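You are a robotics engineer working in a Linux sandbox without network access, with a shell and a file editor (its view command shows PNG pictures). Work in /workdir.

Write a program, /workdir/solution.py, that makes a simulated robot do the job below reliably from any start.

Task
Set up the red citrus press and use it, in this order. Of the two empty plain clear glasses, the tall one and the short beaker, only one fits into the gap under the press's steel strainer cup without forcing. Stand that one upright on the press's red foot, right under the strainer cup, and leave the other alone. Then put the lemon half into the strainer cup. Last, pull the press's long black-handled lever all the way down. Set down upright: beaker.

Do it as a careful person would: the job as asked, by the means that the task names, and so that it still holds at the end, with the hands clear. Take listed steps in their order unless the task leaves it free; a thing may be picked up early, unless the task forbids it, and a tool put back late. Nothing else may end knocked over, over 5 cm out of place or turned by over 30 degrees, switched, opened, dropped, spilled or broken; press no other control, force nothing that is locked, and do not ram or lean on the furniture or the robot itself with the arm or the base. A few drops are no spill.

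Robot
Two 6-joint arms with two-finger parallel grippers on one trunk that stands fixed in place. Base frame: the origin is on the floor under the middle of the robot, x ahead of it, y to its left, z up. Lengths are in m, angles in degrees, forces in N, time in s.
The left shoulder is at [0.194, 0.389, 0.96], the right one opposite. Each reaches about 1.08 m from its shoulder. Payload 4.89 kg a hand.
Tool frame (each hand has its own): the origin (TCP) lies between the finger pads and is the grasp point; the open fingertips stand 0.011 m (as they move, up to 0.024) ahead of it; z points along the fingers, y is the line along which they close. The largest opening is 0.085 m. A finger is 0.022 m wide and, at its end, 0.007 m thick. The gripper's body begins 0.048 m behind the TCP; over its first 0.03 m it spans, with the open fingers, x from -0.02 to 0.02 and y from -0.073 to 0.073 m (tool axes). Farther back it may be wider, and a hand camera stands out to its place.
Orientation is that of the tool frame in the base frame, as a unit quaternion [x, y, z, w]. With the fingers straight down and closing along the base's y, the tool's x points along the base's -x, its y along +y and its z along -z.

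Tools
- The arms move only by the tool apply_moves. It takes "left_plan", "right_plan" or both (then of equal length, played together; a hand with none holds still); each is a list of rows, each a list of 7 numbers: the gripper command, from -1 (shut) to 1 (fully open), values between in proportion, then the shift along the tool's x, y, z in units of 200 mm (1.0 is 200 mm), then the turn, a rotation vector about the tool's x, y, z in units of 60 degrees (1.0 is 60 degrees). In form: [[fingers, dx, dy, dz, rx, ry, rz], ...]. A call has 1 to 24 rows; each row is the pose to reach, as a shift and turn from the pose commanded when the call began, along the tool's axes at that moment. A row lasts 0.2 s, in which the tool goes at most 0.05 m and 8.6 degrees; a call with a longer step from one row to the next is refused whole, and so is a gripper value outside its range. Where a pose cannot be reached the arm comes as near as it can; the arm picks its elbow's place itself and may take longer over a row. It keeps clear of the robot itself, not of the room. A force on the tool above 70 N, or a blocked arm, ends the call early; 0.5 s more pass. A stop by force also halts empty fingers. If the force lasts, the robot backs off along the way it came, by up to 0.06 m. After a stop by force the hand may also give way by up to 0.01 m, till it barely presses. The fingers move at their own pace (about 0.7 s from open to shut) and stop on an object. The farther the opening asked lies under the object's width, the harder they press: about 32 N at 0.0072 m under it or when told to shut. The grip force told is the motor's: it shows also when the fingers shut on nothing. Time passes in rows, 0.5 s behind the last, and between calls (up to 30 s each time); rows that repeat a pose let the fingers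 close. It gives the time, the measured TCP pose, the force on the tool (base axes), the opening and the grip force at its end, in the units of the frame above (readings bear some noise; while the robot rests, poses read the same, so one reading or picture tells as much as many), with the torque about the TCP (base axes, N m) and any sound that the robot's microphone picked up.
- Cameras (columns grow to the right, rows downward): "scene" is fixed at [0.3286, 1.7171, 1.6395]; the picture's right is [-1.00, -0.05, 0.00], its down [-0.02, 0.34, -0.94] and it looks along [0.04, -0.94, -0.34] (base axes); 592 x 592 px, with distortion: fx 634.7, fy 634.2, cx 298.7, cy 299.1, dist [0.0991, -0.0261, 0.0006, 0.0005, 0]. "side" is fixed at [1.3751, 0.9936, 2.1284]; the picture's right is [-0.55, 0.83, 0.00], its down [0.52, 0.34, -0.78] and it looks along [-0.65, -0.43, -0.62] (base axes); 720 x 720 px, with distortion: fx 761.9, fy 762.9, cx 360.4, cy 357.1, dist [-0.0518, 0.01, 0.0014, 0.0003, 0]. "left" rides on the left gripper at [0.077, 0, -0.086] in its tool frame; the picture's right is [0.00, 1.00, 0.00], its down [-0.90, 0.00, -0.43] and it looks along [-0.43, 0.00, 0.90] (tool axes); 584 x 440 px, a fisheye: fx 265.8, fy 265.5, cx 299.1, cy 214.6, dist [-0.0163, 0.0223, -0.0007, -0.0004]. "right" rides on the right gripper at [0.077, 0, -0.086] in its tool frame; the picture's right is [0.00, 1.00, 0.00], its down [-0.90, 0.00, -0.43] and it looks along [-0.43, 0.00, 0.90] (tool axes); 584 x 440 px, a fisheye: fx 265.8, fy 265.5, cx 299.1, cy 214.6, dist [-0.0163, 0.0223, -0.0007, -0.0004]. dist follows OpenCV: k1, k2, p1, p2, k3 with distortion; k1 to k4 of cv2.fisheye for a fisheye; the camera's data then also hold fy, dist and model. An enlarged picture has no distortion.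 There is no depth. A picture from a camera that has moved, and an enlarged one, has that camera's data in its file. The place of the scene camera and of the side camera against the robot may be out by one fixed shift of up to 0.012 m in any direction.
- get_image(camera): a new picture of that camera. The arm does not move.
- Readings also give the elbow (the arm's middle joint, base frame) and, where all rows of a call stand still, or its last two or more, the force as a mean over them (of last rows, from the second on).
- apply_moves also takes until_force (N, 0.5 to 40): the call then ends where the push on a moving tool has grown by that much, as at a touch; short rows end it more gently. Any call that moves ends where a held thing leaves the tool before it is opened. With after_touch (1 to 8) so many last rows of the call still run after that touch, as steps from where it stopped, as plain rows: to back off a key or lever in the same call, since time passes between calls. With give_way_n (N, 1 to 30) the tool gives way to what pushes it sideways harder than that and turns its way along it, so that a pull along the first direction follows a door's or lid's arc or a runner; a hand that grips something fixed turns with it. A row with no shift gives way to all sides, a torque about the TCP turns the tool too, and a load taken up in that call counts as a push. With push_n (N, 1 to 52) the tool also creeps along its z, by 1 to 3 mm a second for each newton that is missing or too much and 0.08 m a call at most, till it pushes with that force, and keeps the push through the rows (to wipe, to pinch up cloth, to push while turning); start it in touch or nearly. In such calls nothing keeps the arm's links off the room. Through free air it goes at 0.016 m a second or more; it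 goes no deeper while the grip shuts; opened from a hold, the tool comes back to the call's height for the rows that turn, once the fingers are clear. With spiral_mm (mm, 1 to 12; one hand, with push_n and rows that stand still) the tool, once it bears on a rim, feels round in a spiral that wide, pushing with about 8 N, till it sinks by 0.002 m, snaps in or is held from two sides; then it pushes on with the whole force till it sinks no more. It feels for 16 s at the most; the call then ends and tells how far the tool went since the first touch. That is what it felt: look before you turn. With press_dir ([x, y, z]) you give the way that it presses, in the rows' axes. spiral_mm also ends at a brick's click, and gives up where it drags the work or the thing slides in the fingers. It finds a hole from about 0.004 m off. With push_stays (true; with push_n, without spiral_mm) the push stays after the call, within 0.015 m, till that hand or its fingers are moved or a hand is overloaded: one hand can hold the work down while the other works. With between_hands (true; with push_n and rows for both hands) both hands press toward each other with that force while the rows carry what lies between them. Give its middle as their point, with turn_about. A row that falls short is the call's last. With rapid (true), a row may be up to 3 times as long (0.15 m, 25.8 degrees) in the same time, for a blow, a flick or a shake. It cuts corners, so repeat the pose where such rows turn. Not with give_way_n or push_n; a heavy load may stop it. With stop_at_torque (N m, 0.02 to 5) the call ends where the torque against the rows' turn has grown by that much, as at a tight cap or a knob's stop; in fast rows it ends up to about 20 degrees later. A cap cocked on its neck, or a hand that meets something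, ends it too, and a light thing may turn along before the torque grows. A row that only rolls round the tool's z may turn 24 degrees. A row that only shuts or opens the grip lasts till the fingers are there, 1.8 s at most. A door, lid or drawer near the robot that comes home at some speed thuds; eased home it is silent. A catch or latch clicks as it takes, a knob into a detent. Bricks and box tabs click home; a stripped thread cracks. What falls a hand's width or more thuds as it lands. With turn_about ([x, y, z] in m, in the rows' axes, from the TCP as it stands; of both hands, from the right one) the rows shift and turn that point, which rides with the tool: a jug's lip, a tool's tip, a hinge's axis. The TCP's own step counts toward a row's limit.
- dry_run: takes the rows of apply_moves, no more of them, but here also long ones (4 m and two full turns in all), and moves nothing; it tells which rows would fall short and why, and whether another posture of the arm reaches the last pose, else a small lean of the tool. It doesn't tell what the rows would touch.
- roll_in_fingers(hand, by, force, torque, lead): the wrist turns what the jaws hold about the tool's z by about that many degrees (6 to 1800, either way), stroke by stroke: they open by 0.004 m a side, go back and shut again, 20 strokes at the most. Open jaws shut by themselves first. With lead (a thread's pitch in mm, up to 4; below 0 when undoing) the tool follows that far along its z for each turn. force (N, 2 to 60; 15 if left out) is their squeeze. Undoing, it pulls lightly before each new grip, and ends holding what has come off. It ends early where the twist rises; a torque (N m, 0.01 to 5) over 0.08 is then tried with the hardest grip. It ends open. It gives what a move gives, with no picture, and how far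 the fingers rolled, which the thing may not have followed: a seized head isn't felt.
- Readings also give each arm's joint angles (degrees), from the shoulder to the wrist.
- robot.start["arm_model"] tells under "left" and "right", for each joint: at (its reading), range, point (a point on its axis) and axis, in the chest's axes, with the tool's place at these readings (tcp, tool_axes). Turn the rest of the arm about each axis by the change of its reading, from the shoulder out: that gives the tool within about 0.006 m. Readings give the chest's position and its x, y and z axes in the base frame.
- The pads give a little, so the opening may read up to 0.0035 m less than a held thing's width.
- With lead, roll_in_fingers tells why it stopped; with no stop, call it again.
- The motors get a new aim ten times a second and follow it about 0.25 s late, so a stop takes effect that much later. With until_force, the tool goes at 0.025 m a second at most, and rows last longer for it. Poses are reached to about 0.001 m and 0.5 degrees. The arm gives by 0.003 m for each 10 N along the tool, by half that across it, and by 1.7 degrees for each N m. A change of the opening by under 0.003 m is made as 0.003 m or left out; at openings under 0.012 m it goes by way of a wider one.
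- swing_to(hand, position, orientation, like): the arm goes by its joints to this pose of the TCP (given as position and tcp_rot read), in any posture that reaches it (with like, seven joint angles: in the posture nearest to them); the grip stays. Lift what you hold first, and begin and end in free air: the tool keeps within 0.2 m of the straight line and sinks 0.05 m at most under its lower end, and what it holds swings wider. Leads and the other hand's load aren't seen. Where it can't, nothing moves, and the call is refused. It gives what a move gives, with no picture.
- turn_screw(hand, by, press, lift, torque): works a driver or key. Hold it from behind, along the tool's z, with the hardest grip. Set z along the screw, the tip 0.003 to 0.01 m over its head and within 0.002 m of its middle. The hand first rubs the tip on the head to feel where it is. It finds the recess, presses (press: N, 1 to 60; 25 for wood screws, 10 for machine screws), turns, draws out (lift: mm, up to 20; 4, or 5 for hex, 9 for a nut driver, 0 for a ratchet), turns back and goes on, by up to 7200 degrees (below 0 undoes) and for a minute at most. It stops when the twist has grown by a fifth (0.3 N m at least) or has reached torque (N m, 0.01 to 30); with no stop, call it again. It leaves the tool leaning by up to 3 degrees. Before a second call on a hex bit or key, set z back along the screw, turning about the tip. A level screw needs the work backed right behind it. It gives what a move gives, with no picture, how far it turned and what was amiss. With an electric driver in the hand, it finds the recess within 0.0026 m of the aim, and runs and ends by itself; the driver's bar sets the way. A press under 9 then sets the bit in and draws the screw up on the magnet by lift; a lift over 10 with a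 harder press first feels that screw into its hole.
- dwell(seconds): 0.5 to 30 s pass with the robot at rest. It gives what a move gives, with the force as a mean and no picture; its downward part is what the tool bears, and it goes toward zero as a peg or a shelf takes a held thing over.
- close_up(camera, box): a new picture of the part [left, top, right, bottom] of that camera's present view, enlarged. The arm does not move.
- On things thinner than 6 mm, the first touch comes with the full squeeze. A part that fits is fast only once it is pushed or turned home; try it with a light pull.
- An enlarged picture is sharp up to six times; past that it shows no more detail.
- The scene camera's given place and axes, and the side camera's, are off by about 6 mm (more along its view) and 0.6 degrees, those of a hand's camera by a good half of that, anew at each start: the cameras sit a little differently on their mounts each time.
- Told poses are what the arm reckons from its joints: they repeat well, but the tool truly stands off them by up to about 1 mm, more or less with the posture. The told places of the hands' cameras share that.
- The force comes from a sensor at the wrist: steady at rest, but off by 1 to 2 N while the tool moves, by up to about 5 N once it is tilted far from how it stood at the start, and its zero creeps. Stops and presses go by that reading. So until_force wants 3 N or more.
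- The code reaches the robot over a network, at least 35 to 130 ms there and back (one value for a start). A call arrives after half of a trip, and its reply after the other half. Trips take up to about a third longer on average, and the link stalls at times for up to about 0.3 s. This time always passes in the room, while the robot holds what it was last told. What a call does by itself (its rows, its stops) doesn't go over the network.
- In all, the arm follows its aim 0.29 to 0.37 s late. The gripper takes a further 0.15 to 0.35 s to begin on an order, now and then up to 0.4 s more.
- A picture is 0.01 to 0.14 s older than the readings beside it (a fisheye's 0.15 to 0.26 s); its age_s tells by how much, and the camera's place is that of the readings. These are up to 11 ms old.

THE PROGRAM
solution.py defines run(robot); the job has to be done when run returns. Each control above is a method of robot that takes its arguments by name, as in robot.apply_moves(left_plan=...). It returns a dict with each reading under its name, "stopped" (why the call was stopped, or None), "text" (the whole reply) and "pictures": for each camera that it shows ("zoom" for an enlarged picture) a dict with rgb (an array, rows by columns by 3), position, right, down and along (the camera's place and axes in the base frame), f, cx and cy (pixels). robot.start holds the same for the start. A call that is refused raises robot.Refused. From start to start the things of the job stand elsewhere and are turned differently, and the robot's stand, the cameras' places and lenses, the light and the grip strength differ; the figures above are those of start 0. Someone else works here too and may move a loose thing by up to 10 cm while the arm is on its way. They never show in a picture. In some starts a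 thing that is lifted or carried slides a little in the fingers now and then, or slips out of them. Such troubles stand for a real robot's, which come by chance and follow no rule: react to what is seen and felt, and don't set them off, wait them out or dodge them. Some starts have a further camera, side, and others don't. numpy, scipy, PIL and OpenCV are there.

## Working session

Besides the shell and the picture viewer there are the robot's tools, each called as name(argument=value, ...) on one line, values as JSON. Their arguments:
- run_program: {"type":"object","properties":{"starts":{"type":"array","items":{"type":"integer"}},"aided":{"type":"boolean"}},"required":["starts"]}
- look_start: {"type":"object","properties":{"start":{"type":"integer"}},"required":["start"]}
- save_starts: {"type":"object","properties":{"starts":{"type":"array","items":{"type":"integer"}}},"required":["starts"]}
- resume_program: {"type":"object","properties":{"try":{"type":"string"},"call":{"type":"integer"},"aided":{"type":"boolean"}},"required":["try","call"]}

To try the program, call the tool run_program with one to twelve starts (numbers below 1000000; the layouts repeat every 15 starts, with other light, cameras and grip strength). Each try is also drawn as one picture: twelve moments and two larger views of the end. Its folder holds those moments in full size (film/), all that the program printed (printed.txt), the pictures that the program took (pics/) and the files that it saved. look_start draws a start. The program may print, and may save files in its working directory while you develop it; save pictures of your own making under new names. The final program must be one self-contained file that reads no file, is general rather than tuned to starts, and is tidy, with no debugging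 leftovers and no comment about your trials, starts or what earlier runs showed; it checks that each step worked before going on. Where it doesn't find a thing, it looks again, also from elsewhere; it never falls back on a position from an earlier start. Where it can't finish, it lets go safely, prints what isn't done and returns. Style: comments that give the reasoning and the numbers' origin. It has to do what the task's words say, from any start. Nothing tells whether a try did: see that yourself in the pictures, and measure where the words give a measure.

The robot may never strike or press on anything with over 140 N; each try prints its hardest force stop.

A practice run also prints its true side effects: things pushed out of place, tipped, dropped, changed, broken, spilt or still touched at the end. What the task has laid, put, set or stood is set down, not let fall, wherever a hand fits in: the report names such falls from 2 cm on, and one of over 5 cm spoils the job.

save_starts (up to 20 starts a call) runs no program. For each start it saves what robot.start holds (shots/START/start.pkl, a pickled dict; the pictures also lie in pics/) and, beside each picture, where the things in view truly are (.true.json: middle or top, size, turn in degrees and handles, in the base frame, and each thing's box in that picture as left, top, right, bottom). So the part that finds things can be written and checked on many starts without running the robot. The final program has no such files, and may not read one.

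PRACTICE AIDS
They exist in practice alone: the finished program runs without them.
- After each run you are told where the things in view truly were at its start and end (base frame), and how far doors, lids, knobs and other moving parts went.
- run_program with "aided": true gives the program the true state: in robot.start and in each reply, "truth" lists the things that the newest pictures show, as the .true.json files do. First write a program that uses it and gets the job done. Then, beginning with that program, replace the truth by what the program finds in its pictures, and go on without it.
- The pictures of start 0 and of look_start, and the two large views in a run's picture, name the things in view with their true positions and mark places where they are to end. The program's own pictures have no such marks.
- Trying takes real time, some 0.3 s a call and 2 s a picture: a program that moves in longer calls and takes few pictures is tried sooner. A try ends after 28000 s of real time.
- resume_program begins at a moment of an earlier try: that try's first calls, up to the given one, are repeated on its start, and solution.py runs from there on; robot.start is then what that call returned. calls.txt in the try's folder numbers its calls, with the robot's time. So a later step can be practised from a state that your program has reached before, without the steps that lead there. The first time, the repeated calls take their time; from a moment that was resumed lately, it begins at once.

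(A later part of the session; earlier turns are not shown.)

```bash
cd /workdir && ls runs | tail -20 && wc -l src/*.py
```

```text
008_start10
008_start11
008_start12
008_start13
008_start14
008_start2
008_start4
008_start5
008_start6
008_start7
008_start8
008_start9
009_start15
009_start16
009_start22
010_start13
011_start0
011_start12
011_start13
011_start7
    9 src/00_head.py
   89 src/10_kin.py
  119 src/20_world.py
  167 src/30_arm.py
  224 src/40_vision.py
  115 src/50_plan.py
  369 src/60_job.py
   92 src/kin.py
  146 src/world.py
 1330 total
```

```bash
cd /workdir && cat src/00_head.py src/10_kin.py src/20_world.py src/30_arm.py
```

```text
"""Sets up the citrus press and uses it."""
import itertools
from collections import namedtuple

import cv2
import numpy as np
from scipy.optimize import least_squares
from scipy.spatial.transform import Rotation

UP = np.array([0.0, 0.0, 1.0])


def unit(v):
    v = np.asarray(v, float)
    return v / np.linalg.norm(v, axis=-1, keepdims=True)


def turn(axis, angle):
    """Rotation matrix (or a stack of them) about a unit axis, angle in radians."""
    return Rotation.from_rotvec(np.asarray(axis) * np.asarray(angle)[..., None]).as_matrix()


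def dot(a, b):
    return np.sum(a * b, axis=-1)


def apply(rot, v):
    return np.einsum("...ij,...j->...i", rot, v)


def angle_about(axis, a, b):
    """The angle that turns a into b about the axis."""
    return np.arctan2(dot(axis, np.cross(a, b)), dot(a, b) - dot(a, axis) * dot(b, axis))


class Kinematics:
    JOINTS = [0, 1, 3, 4, 5, 6]  # the third of the seven readings is a dummy

    def __init__(self, start, hand):
        model = start["arm_model"][hand]
        chest, axes = np.array(start["chest position"]), np.array(start["chest axes"])
        self.q0 = np.radians(model["at"])[self.JOINTS]
        self.low, self.high = np.radians(model["range"])[self.JOINTS].T
        self.point = chest + np.array(model["point"])[self.JOINTS] @ axes
        self.axis = unit(np.array(model["axis"])[self.JOINTS] @ axes)
        self.tcp = chest + np.array(model["tcp"]) @ axes
        self.rot = Rotation.from_matrix((np.array(model["tool_axes"]) @ axes).T).as_matrix()
        self.hand_length = dot(self.tcp - self.point[4], self.rot[:, 2])
        self.wrist = self.tcp - self.hand_length * self.rot[:, 2]
        self.branches = [(a, b) for a in (1, -1) for b in (1, -1)]
        self.branch = min(self.branches, key=lambda b: np.nan_to_num(
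            np.abs(self.inverse(self.tcp[None], self.rot[None], b) - self.q0).max(), nan=9.0))

    def forward(self, q):
        """Joint points (n, 6, 3), joint axes (n, 6, 3), TCP (n, 3) and tool axes (n, 3, 3)."""
        rot, shift = np.tile(np.eye(3), (len(q), 1, 1)), np.zeros((len(q), 3))
        points, axes = [], []
        for j in range(6):
            here = apply(rot, self.point[j]) + shift
            points.append(here)
            axes.append(apply(rot, self.axis[j]))
            rot = rot @ turn(self.axis[j], q[:, j] - self.q0[j])
            shift = here - apply(rot, self.point[j])
        return np.stack(points, 1), np.stack(axes, 1), apply(rot, self.tcp) + shift, rot @ self.rot

    def inverse(self, pos, rot, branch=None):
        """Closed-form joint angles (n, 6) in the posture the arm started in; NaN out of reach."""
        shoulder_side, wrist_side = branch or self.branch
        p, w = self.point, self.axis
        n = w[1]
        wrist = pos - self.hand_length * rot[:, :, 2] - p[0]
        with np.errstate(invalid="ignore"):
            offset = dot(self.wrist - p[0], n) / np.hypot(wrist[:, 0], wrist[:, 1])
            t0 = angle_about(w[0], n, wrist) + shoulder_side * np.arccos(offset)
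        lost = np.isnan(t0)
        back = turn(w[0], -np.nan_to_num(t0))
        wrist, rot = apply(back, wrist) + p[0], back @ rot
        link = wrist_side * unit(np.cross(n, rot[:, :, 2]) + 1e-9)
        pitch = angle_about(n, w[4], link)
        pitched = turn(n, pitch) @ self.rot
        t4 = angle_about(link, pitched[:, :, 2], rot[:, :, 2])
        bent = turn(link, t4) @ pitched
        t5 = angle_about(rot[:, :, 2], bent[:, :, 0], rot[:, :, 0]) * np.sign(dot(w[5], self.rot[:, 2]))
        reach = wrist - dot(self.wrist - p[4], w[4]) * link - p[1]
        upper, fore = p[2] - p[1], p[3] - p[2]
        upper, fore, reach = (v - dot(v, n)[..., None] * n for v in (upper, fore, reach))
        a, b = np.linalg.norm(upper), np.linalg.norm(fore)
        cosine = (dot(reach, reach) - a * a - b * b) / (2 * a * b)
        lost |= np.abs(cosine) > 1
        bend = angle_about(n, upper, fore)
        t2 = np.sign(bend) * np.arccos(np.clip(cosine, -1, 1)) - bend
        t1 = angle_about(n, upper + apply(turn(n, t2), fore), reach)
        q = self.q0 + np.stack([t0, t1, t2 * np.sign(dot(w[2], n)),
                                (pitch - t1 - t2) * np.sign(dot(w[3], n)), t4, t5], 1)
        middle = (self.low + self.high) / 2
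        q = middle + (q - middle + np.pi) % (2 * np.pi) - np.pi
        q[lost] = np.nan
        return q

COUNTER_Z = 0.900
FOOT_Z = 0.912
FOOT_LOW, FOOT_HIGH = np.array([-0.070, -0.125]), np.array([0.070, 0.070])
GRID_Z = 1.075
CUP_RIM_Z, CUP_RADIUS = 1.085, 0.047
SPOUT_Z = 1.022
PIVOT = np.array([0.0, -0.090, 1.135])
LEVER_UP = 100.0
HANDLE_FROM, HANDLE_TO, HANDLE_RADIUS = 0.22, 0.32, 0.013
BEAKER, TALL_GLASS, LEMON = "beaker", "tall glass", "lemon half"
RADIUS = {BEAKER: 0.033, TALL_GLASS: 0.033, LEMON: 0.029}
HEIGHT = {BEAKER: 0.085, TALL_GLASS: 0.150, LEMON: 0.036}
BOARD_SIZE, BOARD_Z = np.array([0.28, 0.18]), 0.922
MAX_OPENING = 0.085


def box(low, high):
    middle, half = (np.array(low) + high) / 2, (np.array(high) - low) / 2

    def distance(p):
        d = np.abs(p - middle) - half
        return np.linalg.norm(np.maximum(d, 0), axis=-1) + np.minimum(d.max(-1), 0)
    return distance


def post(u, v, radius, low, high):
    def distance(p):
        a = np.hypot(p[..., 0] - u, p[..., 1] - v) - radius
        b = np.abs(p[..., 2] - (low + high) / 2) - (high - low) / 2
        return np.hypot(np.maximum(a, 0), np.maximum(b, 0)) + np.minimum(np.maximum(a, b), 0)
    return distance


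def from_segment(p, a, b):
    t = np.clip(dot(p - a, b - a) / dot(b - a, b - a), 0, 1)
    return np.linalg.norm(p - a - t[..., None] * (b - a), axis=-1)


def rod(a, b, radius):
    a, b = np.array(a, float), np.array(b, float)
    return lambda p: from_segment(p, a, b) - radius


def strainer(p):
    """The cup with its 43 degree funnel and spout."""
    r = np.hypot(p[..., 0], p[..., 1])
    cup = post(0, 0, CUP_RADIUS, 1.037, CUP_RIM_Z)(p)
    cone = (r - 0.006) * 0.68 - (p[..., 2] - 1.037) * 0.73
    return np.minimum(np.maximum(cup, cone), post(0, 0, 0.006, SPOUT_Z, 1.04)(p))


def lever_axes(angle):
    """Along the lever, and the way its handle goes when it is pulled (press frame)."""
    c, s = np.cos(np.radians(angle)), np.sin(np.radians(angle))
    return np.array([0, c, s]), np.array([0, s, -c])


def lever(angle):
    along, ahead = lever_axes(angle)
    mouth = PIVOT + 0.09 * along + 0.045 * ahead
    bar = rod(PIVOT, PIVOT + HANDLE_TO * along, HANDLE_RADIUS)
    return lambda p: np.minimum(bar(p), np.maximum(np.linalg.norm(p - mouth, axis=-1) - 0.043, dot(p - mouth, ahead)))


FIXTURES = {
    "counter": box((-0.115, -0.225, 0.0), (2.0, 0.545, COUNTER_Z)),
    "foot": box((-0.07, -0.125, 0.89), (0.07, 0.07, FOOT_Z)),
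    "column": box((-0.02, -0.105, 0.9), (0.02, -0.074, 1.152)),
    "bracket": box((-0.011, -0.075, 1.055), (0.011, -0.04, 1.08)),
    "strainer": strainer,
    "syrup": post(0.165, -0.03, 0.046, 0.9, 1.065),
    "pump": rod((0.165, -0.03, 1.098), (0.165, 0.06, 1.096), 0.018),
    "bottles": box((0.25, -0.225, 0.9), (2.0, 0.035, 1.17)),
    "mat": box((0.35, -0.06, 0.9), (2.0, 0.24, 0.92)),
    "shakers": box((0.5, -0.06, 0.9), (2.0, 0.24, 1.1)),
}


def hand_spheres(opening):
    """Rows of x, y, z, radius in the tool frame; the first 12 are the fingers."""
    half = opening / 2
    tip = 0.024 - 0.013 * (opening / MAX_OPENING) ** 2
    fingers = [(x, s * (half + 0.006), tip - z, 0.006) for s in (1, -1) for x in (-0.005, 0.005)
               for z in (0.006, 0.02, 0.034)]
    links = [(x, s * y, z, 0.01) for s in (1, -1) for x in (-0.009, 0.009)
             for y, z in ((half + 0.022, tip - 0.048), (half / 2 + 0.041, tip - 0.075), (0.06, -0.088))]
    body = [(0, y, -0.064, 0.018) for y in (-0.02, 0, 0.02)]
    body += [(0, 0, z, 0.039) for z in (-0.12, -0.15, -0.18, -0.21, -0.24, -0.265)]
    plug = [(-0.055, y, z, 0.001) for y in (-0.016, 0, 0.016) for z in (-0.085, -0.096, -0.108, -0.12)]
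    camera = [(x, y, z, 0.001) for y in (-0.013, 0.013) for x, z in ((0.088, -0.081), (0.066, -0.091), (0.099, -0.103), (0.076, -0.114))]
    return np.array(fingers + links + body + plug + camera)


class Frame:
    def __init__(self, x, y, yaw):
        self.pose, self.yaw = np.array([x, y, yaw]), yaw
        self.origin, self.rot = np.array([x, y, 0.0]), turn(UP, yaw)

    def to_base(self, p):
        return self.origin + np.asarray(p) @ self.rot.T

    def from_base(self, p):
        return (np.asarray(p) - self.origin) @ self.rot

    def holds(self, shape):
        return lambda p: shape(self.from_base(p))


def union(shapes):
    return lambda p: np.minimum.reduce([shape(p) for shape in shapes])


TRUNK = union([box((-0.1, -0.56, 0.7), (0.19, 0.56, 0.8)), post(0, 0, 0.09, 0.8, 1.6)])
CLUTTER = box((-0.115, -0.225, 0.0), (2.0, 0.545, 1.06))


SCREWS = np.array([[u, v, 0.913] for u in (-0.056, 0.056) for v in (0.056, -0.112)])
BOARD = box((*-BOARD_SIZE / 2, COUNTER_Z), (*BOARD_SIZE / 2, BOARD_Z))
class GiveUp(Exception):
    """The job can't be carried on safely."""


def tool_rot(heading, dip):
    """Tool axes with the fingers closing level and the camera hanging on the lower side."""
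    h, d = np.radians(heading), np.radians(dip)
    z = np.array([np.cos(h) * np.cos(d), np.sin(h) * np.cos(d), -np.sin(d)])
    y = np.array([-np.sin(h), np.cos(h), 0.0])
    return np.stack([np.cross(y, z), y, z], 1)


def level(heading):
    return np.array([np.cos(np.radians(heading)), np.sin(np.radians(heading)), 0.0])


def subdivide(poses, step, degrees):
    """Positions and tool axes along straight lines between the poses, the first included."""
    pos, rot = [poses[0][0]], [poses[0][1]]
    for (p0, r0), (p1, r1) in zip(poses, poses[1:]):
        swing = Rotation.from_matrix(r0.T @ r1).as_rotvec()
        count = int(np.ceil(max(np.linalg.norm(p1 - p0) / step, np.degrees(np.linalg.norm(swing)) / degrees, 1)))
        part = np.arange(1, count + 1)[:, None] / count
        pos.extend(p0 + part * (p1 - p0))
        rot.extend(r0 @ Rotation.from_rotvec(part * swing).as_matrix())
    return np.array(pos), np.array(rot)


class Arm:
    def __init__(self, robot, hand):
        self.robot, self.hand = robot, hand
        self.kin = Kinematics(robot.start, hand)
        self.asked = MAX_OPENING
        self.read(robot.start)
        self.aim = self.home = self.pose

    def read(self, reply):
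        self.pos = np.array(reply[self.hand + "_position"], float)
        self.rot = Rotation.from_quat(reply[self.hand + "_tcp_rot"]).as_matrix()
        self.pose = (self.pos, self.rot)
        self.opening = reply[self.hand + "_opening"]
        self.force = np.array(reply[self.hand + "_force"], float)
        self.squeeze = reply[self.hand + "_grip_force"]

    def rows(self, pos, rot):
        p0, r0 = self.aim
        return np.column_stack([np.full(len(pos), 2 * self.asked / MAX_OPENING - 1), (pos - p0) @ r0 / 0.2,
                                Rotation.from_matrix(r0.T @ rot).as_rotvec(degrees=True) / 60]).round(5).tolist()

    def follow(self, poses, opening=None, speed=0.2, **options):
        if opening is not None:
            self.asked = float(np.clip(opening, 0, MAX_OPENING))
        pos, rot = subdivide([self.aim] + list(poses), 0.2 * speed, min(7.5, 80 * speed))
        for first in range(1, len(pos), 24):
            p, r = pos[first:first + 24], rot[first:first + 24]
            reply = self.robot.apply_moves(**{self.hand + "_plan": self.rows(p, r)}, **options)
            self.read(reply)
            load = np.linalg.norm(self.force)
            short = np.linalg.norm(self.pos - p[-1]) > 0.004 + 0.0004 * load or \
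                Rotation.from_matrix(self.rot.T @ r[-1]).magnitude() > 0.04 + 0.002 * load
            stopped = reply["stopped"] or (short and "it fell short of its aim")
            self.aim = self.pose if stopped else (p[-1], r[-1])
            if stopped:
                return stopped
        return None

    def reaches(self, poses):
        pos, rot = map(np.array, zip(*poses))
        reply = self.robot.dry_run(**{self.hand + "_plan": self.rows(pos, rot)})
        return self.hand + " hand would fall short" not in reply

    def grip(self, opening):
        return self.follow([self.aim], opening)

    def spheres(self, q):
        points, axes, _, _ = self.kin.forward(q)
        n = axes[:, 1]
        knee = points[:, 2] + dot(points[:, 1] - points[:, 2], n)[:, None] * n
        wrist = points[:, 4] + dot(self.kin.wrist - self.kin.point[4], self.kin.axis[4]) * axes[:, 4]
        links = [(points[:, 1], knee, 0.06, 6), (knee, points[:, 2], 0.062, 2), (points[:, 2], points[:, 3], 0.047, 9),
                 (points[:, 3] + 0.15 * (points[:, 3] - points[:, 4]), points[:, 4], 0.044, 4),
                 (points[:, 4] + 0.2 * (points[:, 4] - wrist), wrist, 0.044, 4)]
        centres = [a[:, None] + np.linspace(0, 1, k)[:, None] * (b - a)[:, None] for a, b, _, k in links]
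        return np.concatenate(centres, 1), np.concatenate([[r] * k for _, _, r, k in links])

    def joints(self, pose):
        return self.kin.inverse(pose[0][None], pose[1][None])[0]

    def as_obstacle(self, pose):
        centres, radii = self.spheres(self.joints(pose)[None])
        hand = pose[0] + np.array([[0, 0, -0.04], [0, 0, -0.1], [0, 0, -0.18]]) @ pose[1].T
        centres, radii = np.concatenate([centres[0], hand]), np.concatenate([radii, [0.085, 0.1, 0.05]])
        return lambda p: (np.linalg.norm(p[..., None, :] - centres, axis=-1) - radii).min(-1)

    def slack(self, pos, rot, room, opening=MAX_OPENING, held=None, joined=True):
        q = self.kin.inverse(pos, rot)
        bad = np.isnan(q).any(1)
        if joined:
            bad[1:] |= np.abs(np.diff(q, axis=0)).max(1) > 0.5
        q[bad] = self.kin.q0
        hand = hand_spheres(opening)
        if held is not None:
            hand = np.concatenate([hand, held])
        hand_centres = pos[:, None] + hand[:, :3] @ rot.transpose(0, 2, 1)
        centres, radii = self.spheres(q)
        free = np.minimum((room(hand_centres) - hand[:, 3]).min(1), (room(centres) - radii).min(1) - 0.012)
        far = np.concatenate([hand_centres, centres[:, -8:]], 1)
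        base = self.kin.point[0]
        own = np.minimum.reduce([from_segment(far, centres[:, :1], centres[:, 5:6]) - 0.06,
                                 from_segment(far, base + 0.02 * UP, base - 0.16 * UP) - 0.07, TRUNK(far)])
        free = np.minimum(free, (own - np.concatenate([hand[:, 3], radii[-8:]])).min(1) - 0.02)
        degrees = np.degrees(np.minimum.reduce([np.minimum(q - self.kin.low, self.kin.high - q).min(1),
                                                np.abs(q[:, 4]) - 0.3, q[:, 2] - 0.2]))
        return np.where(bad, -1.0, np.minimum(free, (degrees - 4) * 0.003))

    def clearance(self, poses, room, opening=MAX_OPENING, held=None):
        return self.slack(*subdivide(poses, 0.02, 6), room, opening, held).min()

    def route(self, goal, room, wanted=0.025):
        q0, q1 = self.joints(self.aim), self.joints(goal)
        if np.isnan(q0).any() or np.isnan(q1).any():
            return None
        ends = self.slack(np.array([self.aim[0], goal[0]]), np.array([self.aim[1], goal[1]]), room, joined=False)

        def leg(a, b):
            count = int(np.degrees(np.abs(b - a).max()) / 2.5) + 2
            _, _, pos, rot = self.kin.forward(a + np.linspace(0, 1, count)[:, None] * (b - a))
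            needed = np.full(count, wanted)
            for end, free in zip((self.aim[0], goal[0]), ends):
                needed = np.minimum(needed, free - 0.002 + 0.15 * np.linalg.norm(pos - end, axis=1))
            return list(zip(pos, rot))[1:] if (self.slack(pos, rot, room) >= needed).all() else None

        path = leg(q0, q1)
        if path:
            return path
        rng = np.random.default_rng(0)
        spread = np.repeat([0.15, 0.3, 0.5, 0.8], 150)[:, None]
        vias = q0 + rng.uniform(0.1, 0.9, spread.shape) * (q1 - q0) + spread * rng.normal(size=(len(spread), 6))
        vias = vias[((vias > self.kin.low) & (vias < self.kin.high)).all(1) & (vias[:, 4] * q0[4] > 0)]
        _, _, pos, rot = self.kin.forward(vias)
        order = np.argsort(np.linalg.norm(vias - q0, axis=1) + np.linalg.norm(vias - q1, axis=1))
        for k in order:
            if np.abs(self.kin.inverse(pos[k:k + 1], rot[k:k + 1]) - vias[k]).max() < 0.02 \
                    and self.slack(pos[k:k + 1], rot[k:k + 1], room)[0] > wanted:
                first = leg(q0, vias[k])
                second = first and leg(vias[k], q1)
                if second:
                    return first + second
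        return None

    def travel(self, goal, room, opening=MAX_OPENING):
        path = self.route(goal, room) or self.route(goal, room, 0.012)
        if not path:
            return False
        # Thin the finely checked path out to rows of up to 0.04 m and 7 degrees.
        rows, last = [], self.aim
        for pose, following in zip(path, path[1:]):
            if np.linalg.norm(following[0] - last[0]) > 0.04 or \
                    Rotation.from_matrix(last[1].T @ following[1]).magnitude() > np.radians(7.4):
                rows.append(pose)
                last = pose
        stopped = self.follow(rows + [goal], opening, speed=0.22)
        if stopped:
            raise GiveUp(f"the {self.hand} arm was stopped on its way: {stopped}")
        return True
```

```bash
cd /workdir && cat src/40_vision.py
```

```text
class View:
    """One picture with the geometry of its camera."""

    def __init__(self, name, picture, mount):
        self.name, self.picture, self.mount = name, picture, mount
        self.rgb = np.asarray(picture["rgb"], np.float32)
        self.f = picture["f"]

    def camera(self, mount=None):
        mount = self.mount if mount is None else mount
        position = np.array(self.picture["position"], float)
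        axes = np.array([self.picture[k] for k in ("right", "down", "along")], float).T
        return position + axes @ mount[:3], axes @ Rotation.from_rotvec(mount[3:]).as_matrix()

    def project(self, points, mount=None):
        position, axes = self.camera(mount)
        x, y, z = np.moveaxis((np.asarray(points, float) - position) @ axes, -1, 0)
        r, k = np.hypot(x, y) + 1e-12, self.picture.get("dist")
        if self.picture.get("model") == "fisheye":
            t = np.arctan2(r, z)
            scale = t * np.polyval([*k[::-1], 1], t * t) / r
            a, b, seen = x * scale, y * scale, t < 1.1
        else:
            seen = r < 3 * z if k is None else r < z
            a, b = x / np.maximum(z, 1e-6), y / np.maximum(z, 1e-6)
            if k is not None:
                r2 = a * a + b * b
                scale = np.polyval([k[4], k[1], k[0], 1], r2)
                a, b = (a * scale + 2 * k[2] * a * b + k[3] * (r2 + 2 * a * a),
                        b * scale + 2 * k[3] * a * b + k[2] * (r2 + 2 * b * b))
        pixels = np.stack([self.picture["cx"] + self.f * a, self.picture["cy"] + self.picture.get("fy", self.f) * b], -1)
        return np.where(seen[..., None], pixels, -1e4)

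    def sample(self, image, points):
        """Values of an image at a 2-D array of points; NaN outside the picture."""
        pixels = self.project(points).astype(np.float32)
        return cv2.remap(image, pixels, None, cv2.INTER_LINEAR, borderValue=[np.nan] * 4)

    def scale(self, point):
        """Pixels per metre at a point."""
        position = self.camera()[0]
        across = unit(np.cross(point - position, UP) + 1e-9) * 0.001
        return np.linalg.norm(self.project(point + across) - self.project(point)) / 0.001


def grid(middle, half, step):
    """A level array of points round a middle; rows run along x, columns along y."""
    x, y = (np.arange(-round(h / step), round(h / step) + 1) * step for h in np.broadcast_to(half, 2))
    return np.asarray(middle, float) + np.stack(np.broadcast_arrays(x[:, None], y[None], 0.0), -1)


def mean_seen(maps):
    """The mean over those of several maps that hold a value, else 0."""
    return np.nansum(maps, 0) / np.maximum(np.isfinite(maps).sum(0), 1)


def peak(score):
    return np.unravel_index(np.argmax(score), score.shape)


def contrast(image, inside, around):
    """At every place, the mean over a shape less the mean over its surround."""
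    kernel = inside / inside.sum() - around / around.sum()
    return cv2.filter2D(image.astype(np.float32), -1, kernel.astype(np.float32), borderType=cv2.BORDER_REPLICATE)


def match_rectangle(image, step, low, high, yaws, bonus=0.0):
    """Score, index and yaw of the best place for a rectangle that is brighter than its surround."""
    patch = grid([0, 0, 0], np.hypot(*np.maximum(np.abs(low), np.abs(high))) + 0.03, step)
    shape, best = box((*low, -1), (*high, 1)), []
    for yaw in yaws:
        outside = shape(patch @ turn(UP, yaw))
        score = bonus + contrast(image, outside < 0, (outside > 0) & (outside < 0.025))
        best.append((score.max(), peak(score), yaw))
    return max(best)


def redness(view):
    r, g, b = np.moveaxis(cv2.GaussianBlur(view.rgb, (0, 0), 0.8), -1, 0)
    return (r - np.maximum(g, b) - 0.7 * np.abs(g - b)) / (r + 15)


def find_press(views, near=None):
    if near is None:
        step, yaws = 0.008, np.radians(np.arange(0, 360, 5))
        places = grid([0.7, 0, 0], (0.6, 1.1), step)
    else:
        step, yaws = 0.003, near.yaw + np.radians(np.arange(-40, 41, 2))
        places = grid(near.to_base(PIVOT * [1, 1, 0]), 0.3, step)
    red = [np.clip((redness(view) - 0.15) / 0.22, 0, 1) for view in views]

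    def red_at(z):
        return mean_seen([view.sample(image, places + z * UP) for view, image in zip(views, red)])
    column = np.mean([red_at(z) for z in np.arange(0.94, 1.13, 0.03)], 0)
    score, index, yaw = match_rectangle(red_at(FOOT_Z), step, FOOT_LOW - PIVOT[:2], FOOT_HIGH - PIVOT[:2], yaws, column / 2)
    x, y, _ = places[index] - turn(UP, yaw) @ PIVOT
    return Frame(x, y, yaw), score


def find_grid(view, press):
    """The middle of the strainer's grid, whose white rings lie 0.007 m apart, or None."""
    step = 0.0005
    places = press.to_base(grid([0, 0, GRID_Z], 0.065, step))
    patch = view.sample(view.rgb.mean(2), places)
    r = np.linalg.norm(grid([0, 0, 0], 0.037, step), axis=-1)
    rings = np.cos(2 * np.pi * (r - 0.004) / 0.007) * ((r > 0.009) & (r < 0.037))
    match = cv2.matchTemplate(np.nan_to_num(patch, nan=128), rings.astype(np.float32), cv2.TM_CCOEFF_NORMED)
    index = tuple(np.array(peak(match)) + len(rings) // 2)
    return places[index], match.max()


def find_screw(view, press, screw):
    """A screw head near its expected place: a spot that differs from the paint around it, or None."""
    step = 0.0005
    places = press.to_base(grid(screw, 0.02, step))
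    patch = view.sample(view.rgb, places)
    if np.isnan(patch).any():
        return None, 0
    r = np.linalg.norm(grid([0, 0, 0], 0.009, step), axis=-1)
    odd = np.linalg.norm(patch - cv2.medianBlur(patch.astype(np.uint8), 41), axis=-1)
    score = contrast(np.minimum(odd / 60, 1), r < 0.0045, (r > 0.0055) & (r < 0.009))
    return places[peak(score)], score.max()


def fit_press(sightings, press):
    """Press pose and camera mount error that best explain (view, point on the press, point as found)."""
    pixels = [view.project(found) for view, _, found in sightings]
    scales = [view.scale(found) for view, _, found in sightings]

    def misfit(x):
        frame = Frame(*x[:3])
        seen = [(view.project(frame.to_base(point), x[3:]) - pixel) / scale / 0.0007
                for (view, point, _), pixel, scale in zip(sightings, pixels, scales)]
        return np.concatenate([*seen, x[3:6] / 0.003, x[6:] / 0.005])
    fit = least_squares(misfit, [*press.pose, *np.zeros(6)], loss="soft_l1", x_scale=0.01)
    return Frame(*fit.x[:3]), fit.x[3:], np.linalg.norm(fit.fun[:-6].reshape(-1, 2), axis=1) * 0.0007


def thin_lines(view, sigma):
    """For each of 12 directions, how clearly a thin line (not a mere edge) runs through each pixel."""
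    image = cv2.GaussianBlur(np.log(view.rgb.mean(2) + 20), (0, 0), sigma)
    x, y = (cv2.Sobel(image, -1, *order) * sigma / 8 for order in ((1, 0), (0, 1)))
    xx, xy, yy = (cv2.Sobel(image, -1, *order) * sigma ** 2 / 4 for order in ((2, 0), (1, 1), (0, 2)))
    maps = []
    for angle in np.arange(12) * np.pi / 12:
        c, s = float(np.cos(angle)), float(np.sin(angle))
        across, along = xx * s * s - 2 * xy * c * s + yy * c * c, xx * c * c + 2 * xy * c * s + yy * s * s
        line = np.maximum(np.abs(across) - np.abs(along) - EDGE * np.abs(y * c - x * s), 0)
        maps.append(cv2.GaussianBlur(cv2.dilate(line / (line + RIM_FLOOR), np.ones((DIL, DIL))), (0, 0), SM * sigma))
    return np.array(maps)


def rim_scores(view, middles, radius, blur):
    """How much of a thin level ring shows round each middle of a 2-D array, from 0 to 1."""
    lines = np.pad(thin_lines(view, max(blur * view.scale(middles.mean((0, 1))), MINS)), ((0, 0), (1, 1), (1, 1)))
    ring = [view.project(middles + radius * level(angle)) for angle in range(0, 360, 9)]
    total = 0
    for k, here in enumerate(ring):
        tangent = ring[k - 1] - ring[(k + 1) % len(ring)]
        direction = np.round(np.arctan2(tangent[..., 1], tangent[..., 0]) * 12 / np.pi).astype(int) % 12
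        column, row = np.moveaxis(np.clip(np.round(here + 1), 0, np.array(lines.shape[:0:-1]) - 1).astype(int), -1, 0)
        total = total + lines[direction, row, column] - PERP * lines[direction - 6, row, column]
    return total / len(ring)


RIM_FLOOR, EDGE, DIL, SM, MINS, PERP = 0.015, 1.5, 3, 0.5, 0.8, 1.0


def in_sight(view, press, point):
    """Whether no part of the press stands between the camera and a point on it."""
    eye = press.from_base(view.camera()[0])
    line = point + np.arange(0.02, 0.3, 0.004)[:, None] * unit(eye - point)
    return min(FIXTURES[name](line).min() for name in ("column", "bracket", "strainer", "syrup")) > 0.015


def find_board(views, places, step):
    """The pale cutting board as a frame at its middle, and a score from 0 to 1."""
    bright = mean_seen([view.sample(view.rgb[..., :2].mean(2), places + BOARD_Z * UP) for view in views])
    counter, top = np.percentile(bright[bright > 0], [50, 97])
    score, index, yaw = match_rectangle(np.clip((bright - counter) / (top - counter + 1), 0, 1), step,
                                        -BOARD_SIZE / 2, BOARD_SIZE / 2, np.radians(np.arange(0, 180, 3)))
    return Frame(*places[index][:2], yaw), score


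def lemon_scores(view, places):
    """How much yellower the lemon's outline is inside than outside, for each place of its cut face."""
    r, g, b = np.moveaxis(cv2.GaussianBlur(view.rgb, (0, 0), 1.0), -1, 0)
    yellow = (np.minimum(r, g) - b) / (r + 15)
    skin = np.array([RADIUS[LEMON] * np.cos(rise) * level(heading) + DOME * np.sin(rise) * UP
                     for rise in np.radians(range(0, 90, 10)) for heading in range(0, 360, 10)])
    outline = skin[cv2.convexHull(view.project(places.mean((0, 1)) + skin).astype(np.float32), returnPoints=False)[:, 0]]
    middle, total = outline.mean(0), 0
    for point in outline:
        deep, inside, outside = (view.sample(yellow, places + middle + k * (point - middle)) for k in (0.7, 0.93, 1.08))
        total = total + np.nan_to_num(np.tanh((np.minimum(deep, inside) - outside) / 0.25))
    return total / len(outline)
DOME=0.033


def press_marks(view, press):
    found, score = find_grid(view, press)
    marks = [(view, GRID_Z * UP, found)] if score > 0.15 else []
    if marks:
        press = Frame(*found[:2], press.yaw)
    for screw in SCREWS:
        if in_sight(view, press, screw):
            found, score = find_screw(view, press, screw)
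            if score > 0.3:
                marks.append((view, screw, found))
    return marks


def possible(view, press, name, places):
    """Where a thing could stand and be seen: on the counter, not inside or behind the press and the bar tools."""
    places, eye = press.from_base(places), press.from_base(view.camera()[0])
    if places[..., 2].min() > SPOUT_Z:
        return np.hypot(places[..., 0], places[..., 1]) < CUP_RADIUS
    solid = union([shape for part, shape in FIXTURES.items() if part not in ("counter", "foot")])
    top = places + HEIGHT[name] * UP
    roomy = np.minimum(solid(places + 0.01 * UP), solid(top - 0.01 * UP)) > 0.015
    unhidden = np.minimum.reduce([solid(top + far * unit(eye - top)) for far in np.arange(0.02, 0.2, 0.02)]) > 0
    return roomy & unhidden & (FIXTURES["counter"](places - 0.1 * UP) < 0)
```

```bash
cd /workdir && cat src/50_plan.py; cat devsol.py spy.py build.sh
```

```text
CAMERA, CAMERA_TILT = np.array([0.077, 0.0, -0.086]), 25.5
LEAST, AMPLE = 0.004, 0.010
ABOVE_Z = 1.11
BEAKER_DIP, STAGING_DIPS, LEMON_DIPS = 32, (55, 75), (70, 55, 43)
OPEN_FOR = {BEAKER: MAX_OPENING, LEMON: 0.08}

Way = namedtuple("Way", "cost heading poses")
Plan = namedtuple("Plan", "pick carry put")


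def viewpoint(target, heading, elevation, distance):
    rot = tool_rot(heading, elevation + CAMERA_TILT - 9)
    return target - distance * tool_rot(heading, elevation)[:, 2] - rot @ CAMERA, rot


def moved(pose, shift):
    return pose[0] + shift, pose[1]


def with_top(poses):
    return [moved(poses[0], max(ABOVE_Z - poses[0][0][2], 0.01) * UP)] + poses


def beaker_ways(place, heading, dip):
    ahead = level(heading)
    grasp = (place + (0.048 if dip == BEAKER_DIP else 0.06) * UP - 0.004 * ahead, tool_rot(heading, dip))
    for cost, back, up, hover_dip, near_up in ((0, 0.015, 0.123, 70, 0.03), (0.002, 0.015, 0.123, 55, 0.03),
                                               (0.008, 0.11, 0.155, 70, 0.006)):
        hover = (place + up * UP - (back + 0.004) * ahead, tool_rot(heading, hover_dip))
        yield Way(cost, heading, with_top([hover, moved(grasp, near_up * UP - 0.85 * back * ahead), grasp]))


def lemon_ways(place, heading, dip):
    rot = tool_rot(heading, dip)
    grasp = (place + (0.0005 - rot[2] @ [0.011, 0, 0.0215]) * UP, rot)
    yield Way(0, heading, with_top([moved(grasp, 0.055 * UP - 0.015 * level(heading)), moved(grasp, 0.035 * UP), grasp]))


def carries(name, pick, put, press):
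    start, end, ahead = pick.poses[-1], put.poses[-1], level(put.heading)
    if name == BEAKER:
        for lift in (0.02, 0.04):
            for run_up in (0.12, 0.09):
                yield [moved(start, lift * UP), moved(end, max(0.02, lift - 0.012) * UP - run_up * ahead),
                       moved(end, 0.014 * UP - 0.04 * ahead), moved(end, 0.008 * UP)]
        yield [moved(start, 0.008 * UP), moved(end, 0.008 * UP)]
        return
    lifted, over = moved(start, 0.028 * UP), moved(end, 0.032 * UP)
    for side in (90, 120, 60, 150):
        beside = moved(over, 0.12 * level(np.degrees(press.yaw) + side))
        low = (beside[0] * [1, 1, 0] + lifted[0][2] * UP + (beside[0] - over[0]) / 4, end[1])
        yield [lifted, low, beside, over]
    yield [lifted, (lifted[0] * [1, 1, 0] + over[0][2] * UP, start[1]), over]


def held_spheres(name, place, grasp):
    rings = [(RADIUS[name] - 0.008) * level(angle) + z * UP for angle in range(0, 360, 30)
             for z in np.linspace(0.008, HEIGHT[name] - 0.008, 3)]
    return np.column_stack([(place + np.array(rings) - grasp[0]) @ grasp[1], np.full(len(rings), 0.008)])


def plan_move(arm, room, press, name, source, target, dip, banned):
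    holding = 2 * RADIUS[name]
    leaving = MAX_OPENING if name == BEAKER else holding + 0.004

    def usable(place, opening):
        # Inside the strainer cup the fingertips have 0.004 m to spare by design; the rest is checked.
        spare = (0.02 if place[2] > SPOUT_Z else 0.0) * UP
        for heading in range(-180, 180, 10):
            rated = [(min(arm.clearance([*way.poses[:-1], moved(way.poses[-1], spare)], room, opening), AMPLE), way)
                     for way in (beaker_ways if name == BEAKER else lemon_ways)(place, heading, dip)]
            rated = [(free, way) for free, way in rated if free >= LEAST]
            if rated:
                yield max(rated, key=lambda option: option[0] - option[1].cost)

    def rating(pair):
        (pick_free, pick), (put_free, put) = pair
        return pick_free + put_free - pick.cost - 2e-5 * abs((pick.heading - put.heading + 180) % 360 - 180)

    picks = list(usable(source, OPEN_FOR[name]))
    pairs = itertools.product(picks, usable(target, leaving) if picks else [])
    pairs = [pair for pair in pairs if (pair[0][1].heading, pair[1][1].heading) not in banned]
    best, most = None, LEAST
    for (pick_free, pick), (put_free, put) in sorted(pairs, key=rating, reverse=True)[:80]:
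        ceiling = min(pick_free, put_free, 0.0075)
        held = held_spheres(name, source, pick.poses[-1])
        for carry in carries(name, pick, put, press):
            if ceiling > most:
                free = min(arm.clearance(carry, room, holding, held), ceiling)
                if free > most:
                    best, most = Plan(pick, carry, put), free
    return best


def lever_grasp(press, style, angle, back=0.0):
    swing, lean, flip = style
    along, ahead = lever_axes(angle)
    side = np.cos(np.radians(swing)) * np.array([1.0, 0, 0]) + np.sin(np.radians(swing)) * ahead
    z = np.cos(np.radians(lean)) * side - np.sin(np.radians(lean)) * along
    y = flip * np.cross(along, side)
    return press.to_base(PIVOT + LEVER_GRASP * along - back * z), press.rot @ np.stack([np.cross(y, z), y, z], 1)


def lever_arc(press, style, first, last):
    return [lever_grasp(press, style, angle) for angle in np.linspace(first, last, int(abs(last - first) / 2.5) + 2)[1:]]


def lever_path(press, style):
    return [lever_grasp(press, style, LEVER_UP, 0.1), lever_grasp(press, style, LEVER_UP)] + \
        lever_arc(press, style, LEVER_UP, -4)


LEVER_GRASP = 0.285
import sys; sys.path.insert(0,'/workdir')
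import numpy as np, lib, traceback
from spy import Spy
np.set_printoptions(precision=4,suppress=True,linewidth=200)
def run(robot0):
    robot=Spy(robot0)
    class J(lib.Job):
        def note(s,*a): robot.say('   #',*[round(float(x),3) if isinstance(x,(float,np.floating)) else x for x in a])
    lib.run(robot,J(robot))
import json, sys, numpy as np
class Spy:
    """Development wrapper: logs every call with the truth to log.json / log.txt."""
    def __init__(s,robot):
        s.r=robot; s.start=robot.start; s.Refused=robot.Refused; s.n=0; s.log=[]; s.th={t['name']:t for t in robot.start.get('truth',[])}; s.tag=''
        s.out=open('log.txt','w',buffering=1); s.read={}
    def say(s,*a): print(*a,file=s.out)
    def __getattr__(s,name):
        def f(**kw):
            try: r=getattr(s.r,name)(**kw)
            except s.Refused as e: s.say('REFUSED',name,e); raise
            s.n+=1
            for t in r.get('truth',[]): s.th[t['name']]=t
            s.read={**s.read,**{k:v for k,v in r.items() if k.startswith(('left_','right_','clock'))}}
            fr=sys._getframe(1); names=[]
            while fr and fr.f_code.co_name!='run': names.append(fr.f_code.co_name); fr=fr.f_back
            tag='/'.join(n for n in names[::-1] if not n.startswith('<'))
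            s.log.append(dict(n=s.n,call=name,tag=s.tag or tag,cam=kw.get('camera'),truth={k:dict(v) for k,v in s.th.items()},read=s.read,stopped=r['stopped']))
            json.dump(s.log,open('log.json','w'))
            if name=='apply_moves':
                h='left' if 'left_plan' in kw else 'right'
                heard=[l for l in r['text'].split('\n') if 'heard' in l]
                s.say(s.n,r['clock'],tag,h[0],r[h+'_position'],'F',r[h+'_force'],'o',r[h+'_opening'],r[h+'_grip_force'],(r['stopped'] or '')[:130],heard or '',
                      *[(n[:5],*s.th[n]['centre'],s.th[n].get('tilt')) for n in('juice beaker','lemon half') if n in s.th],s.th.get('press lever',{}).get('now',''))
            return r
        return f
#!/bin/bash
cd /workdir; cat src/[0-9]*.py > lib.py
```

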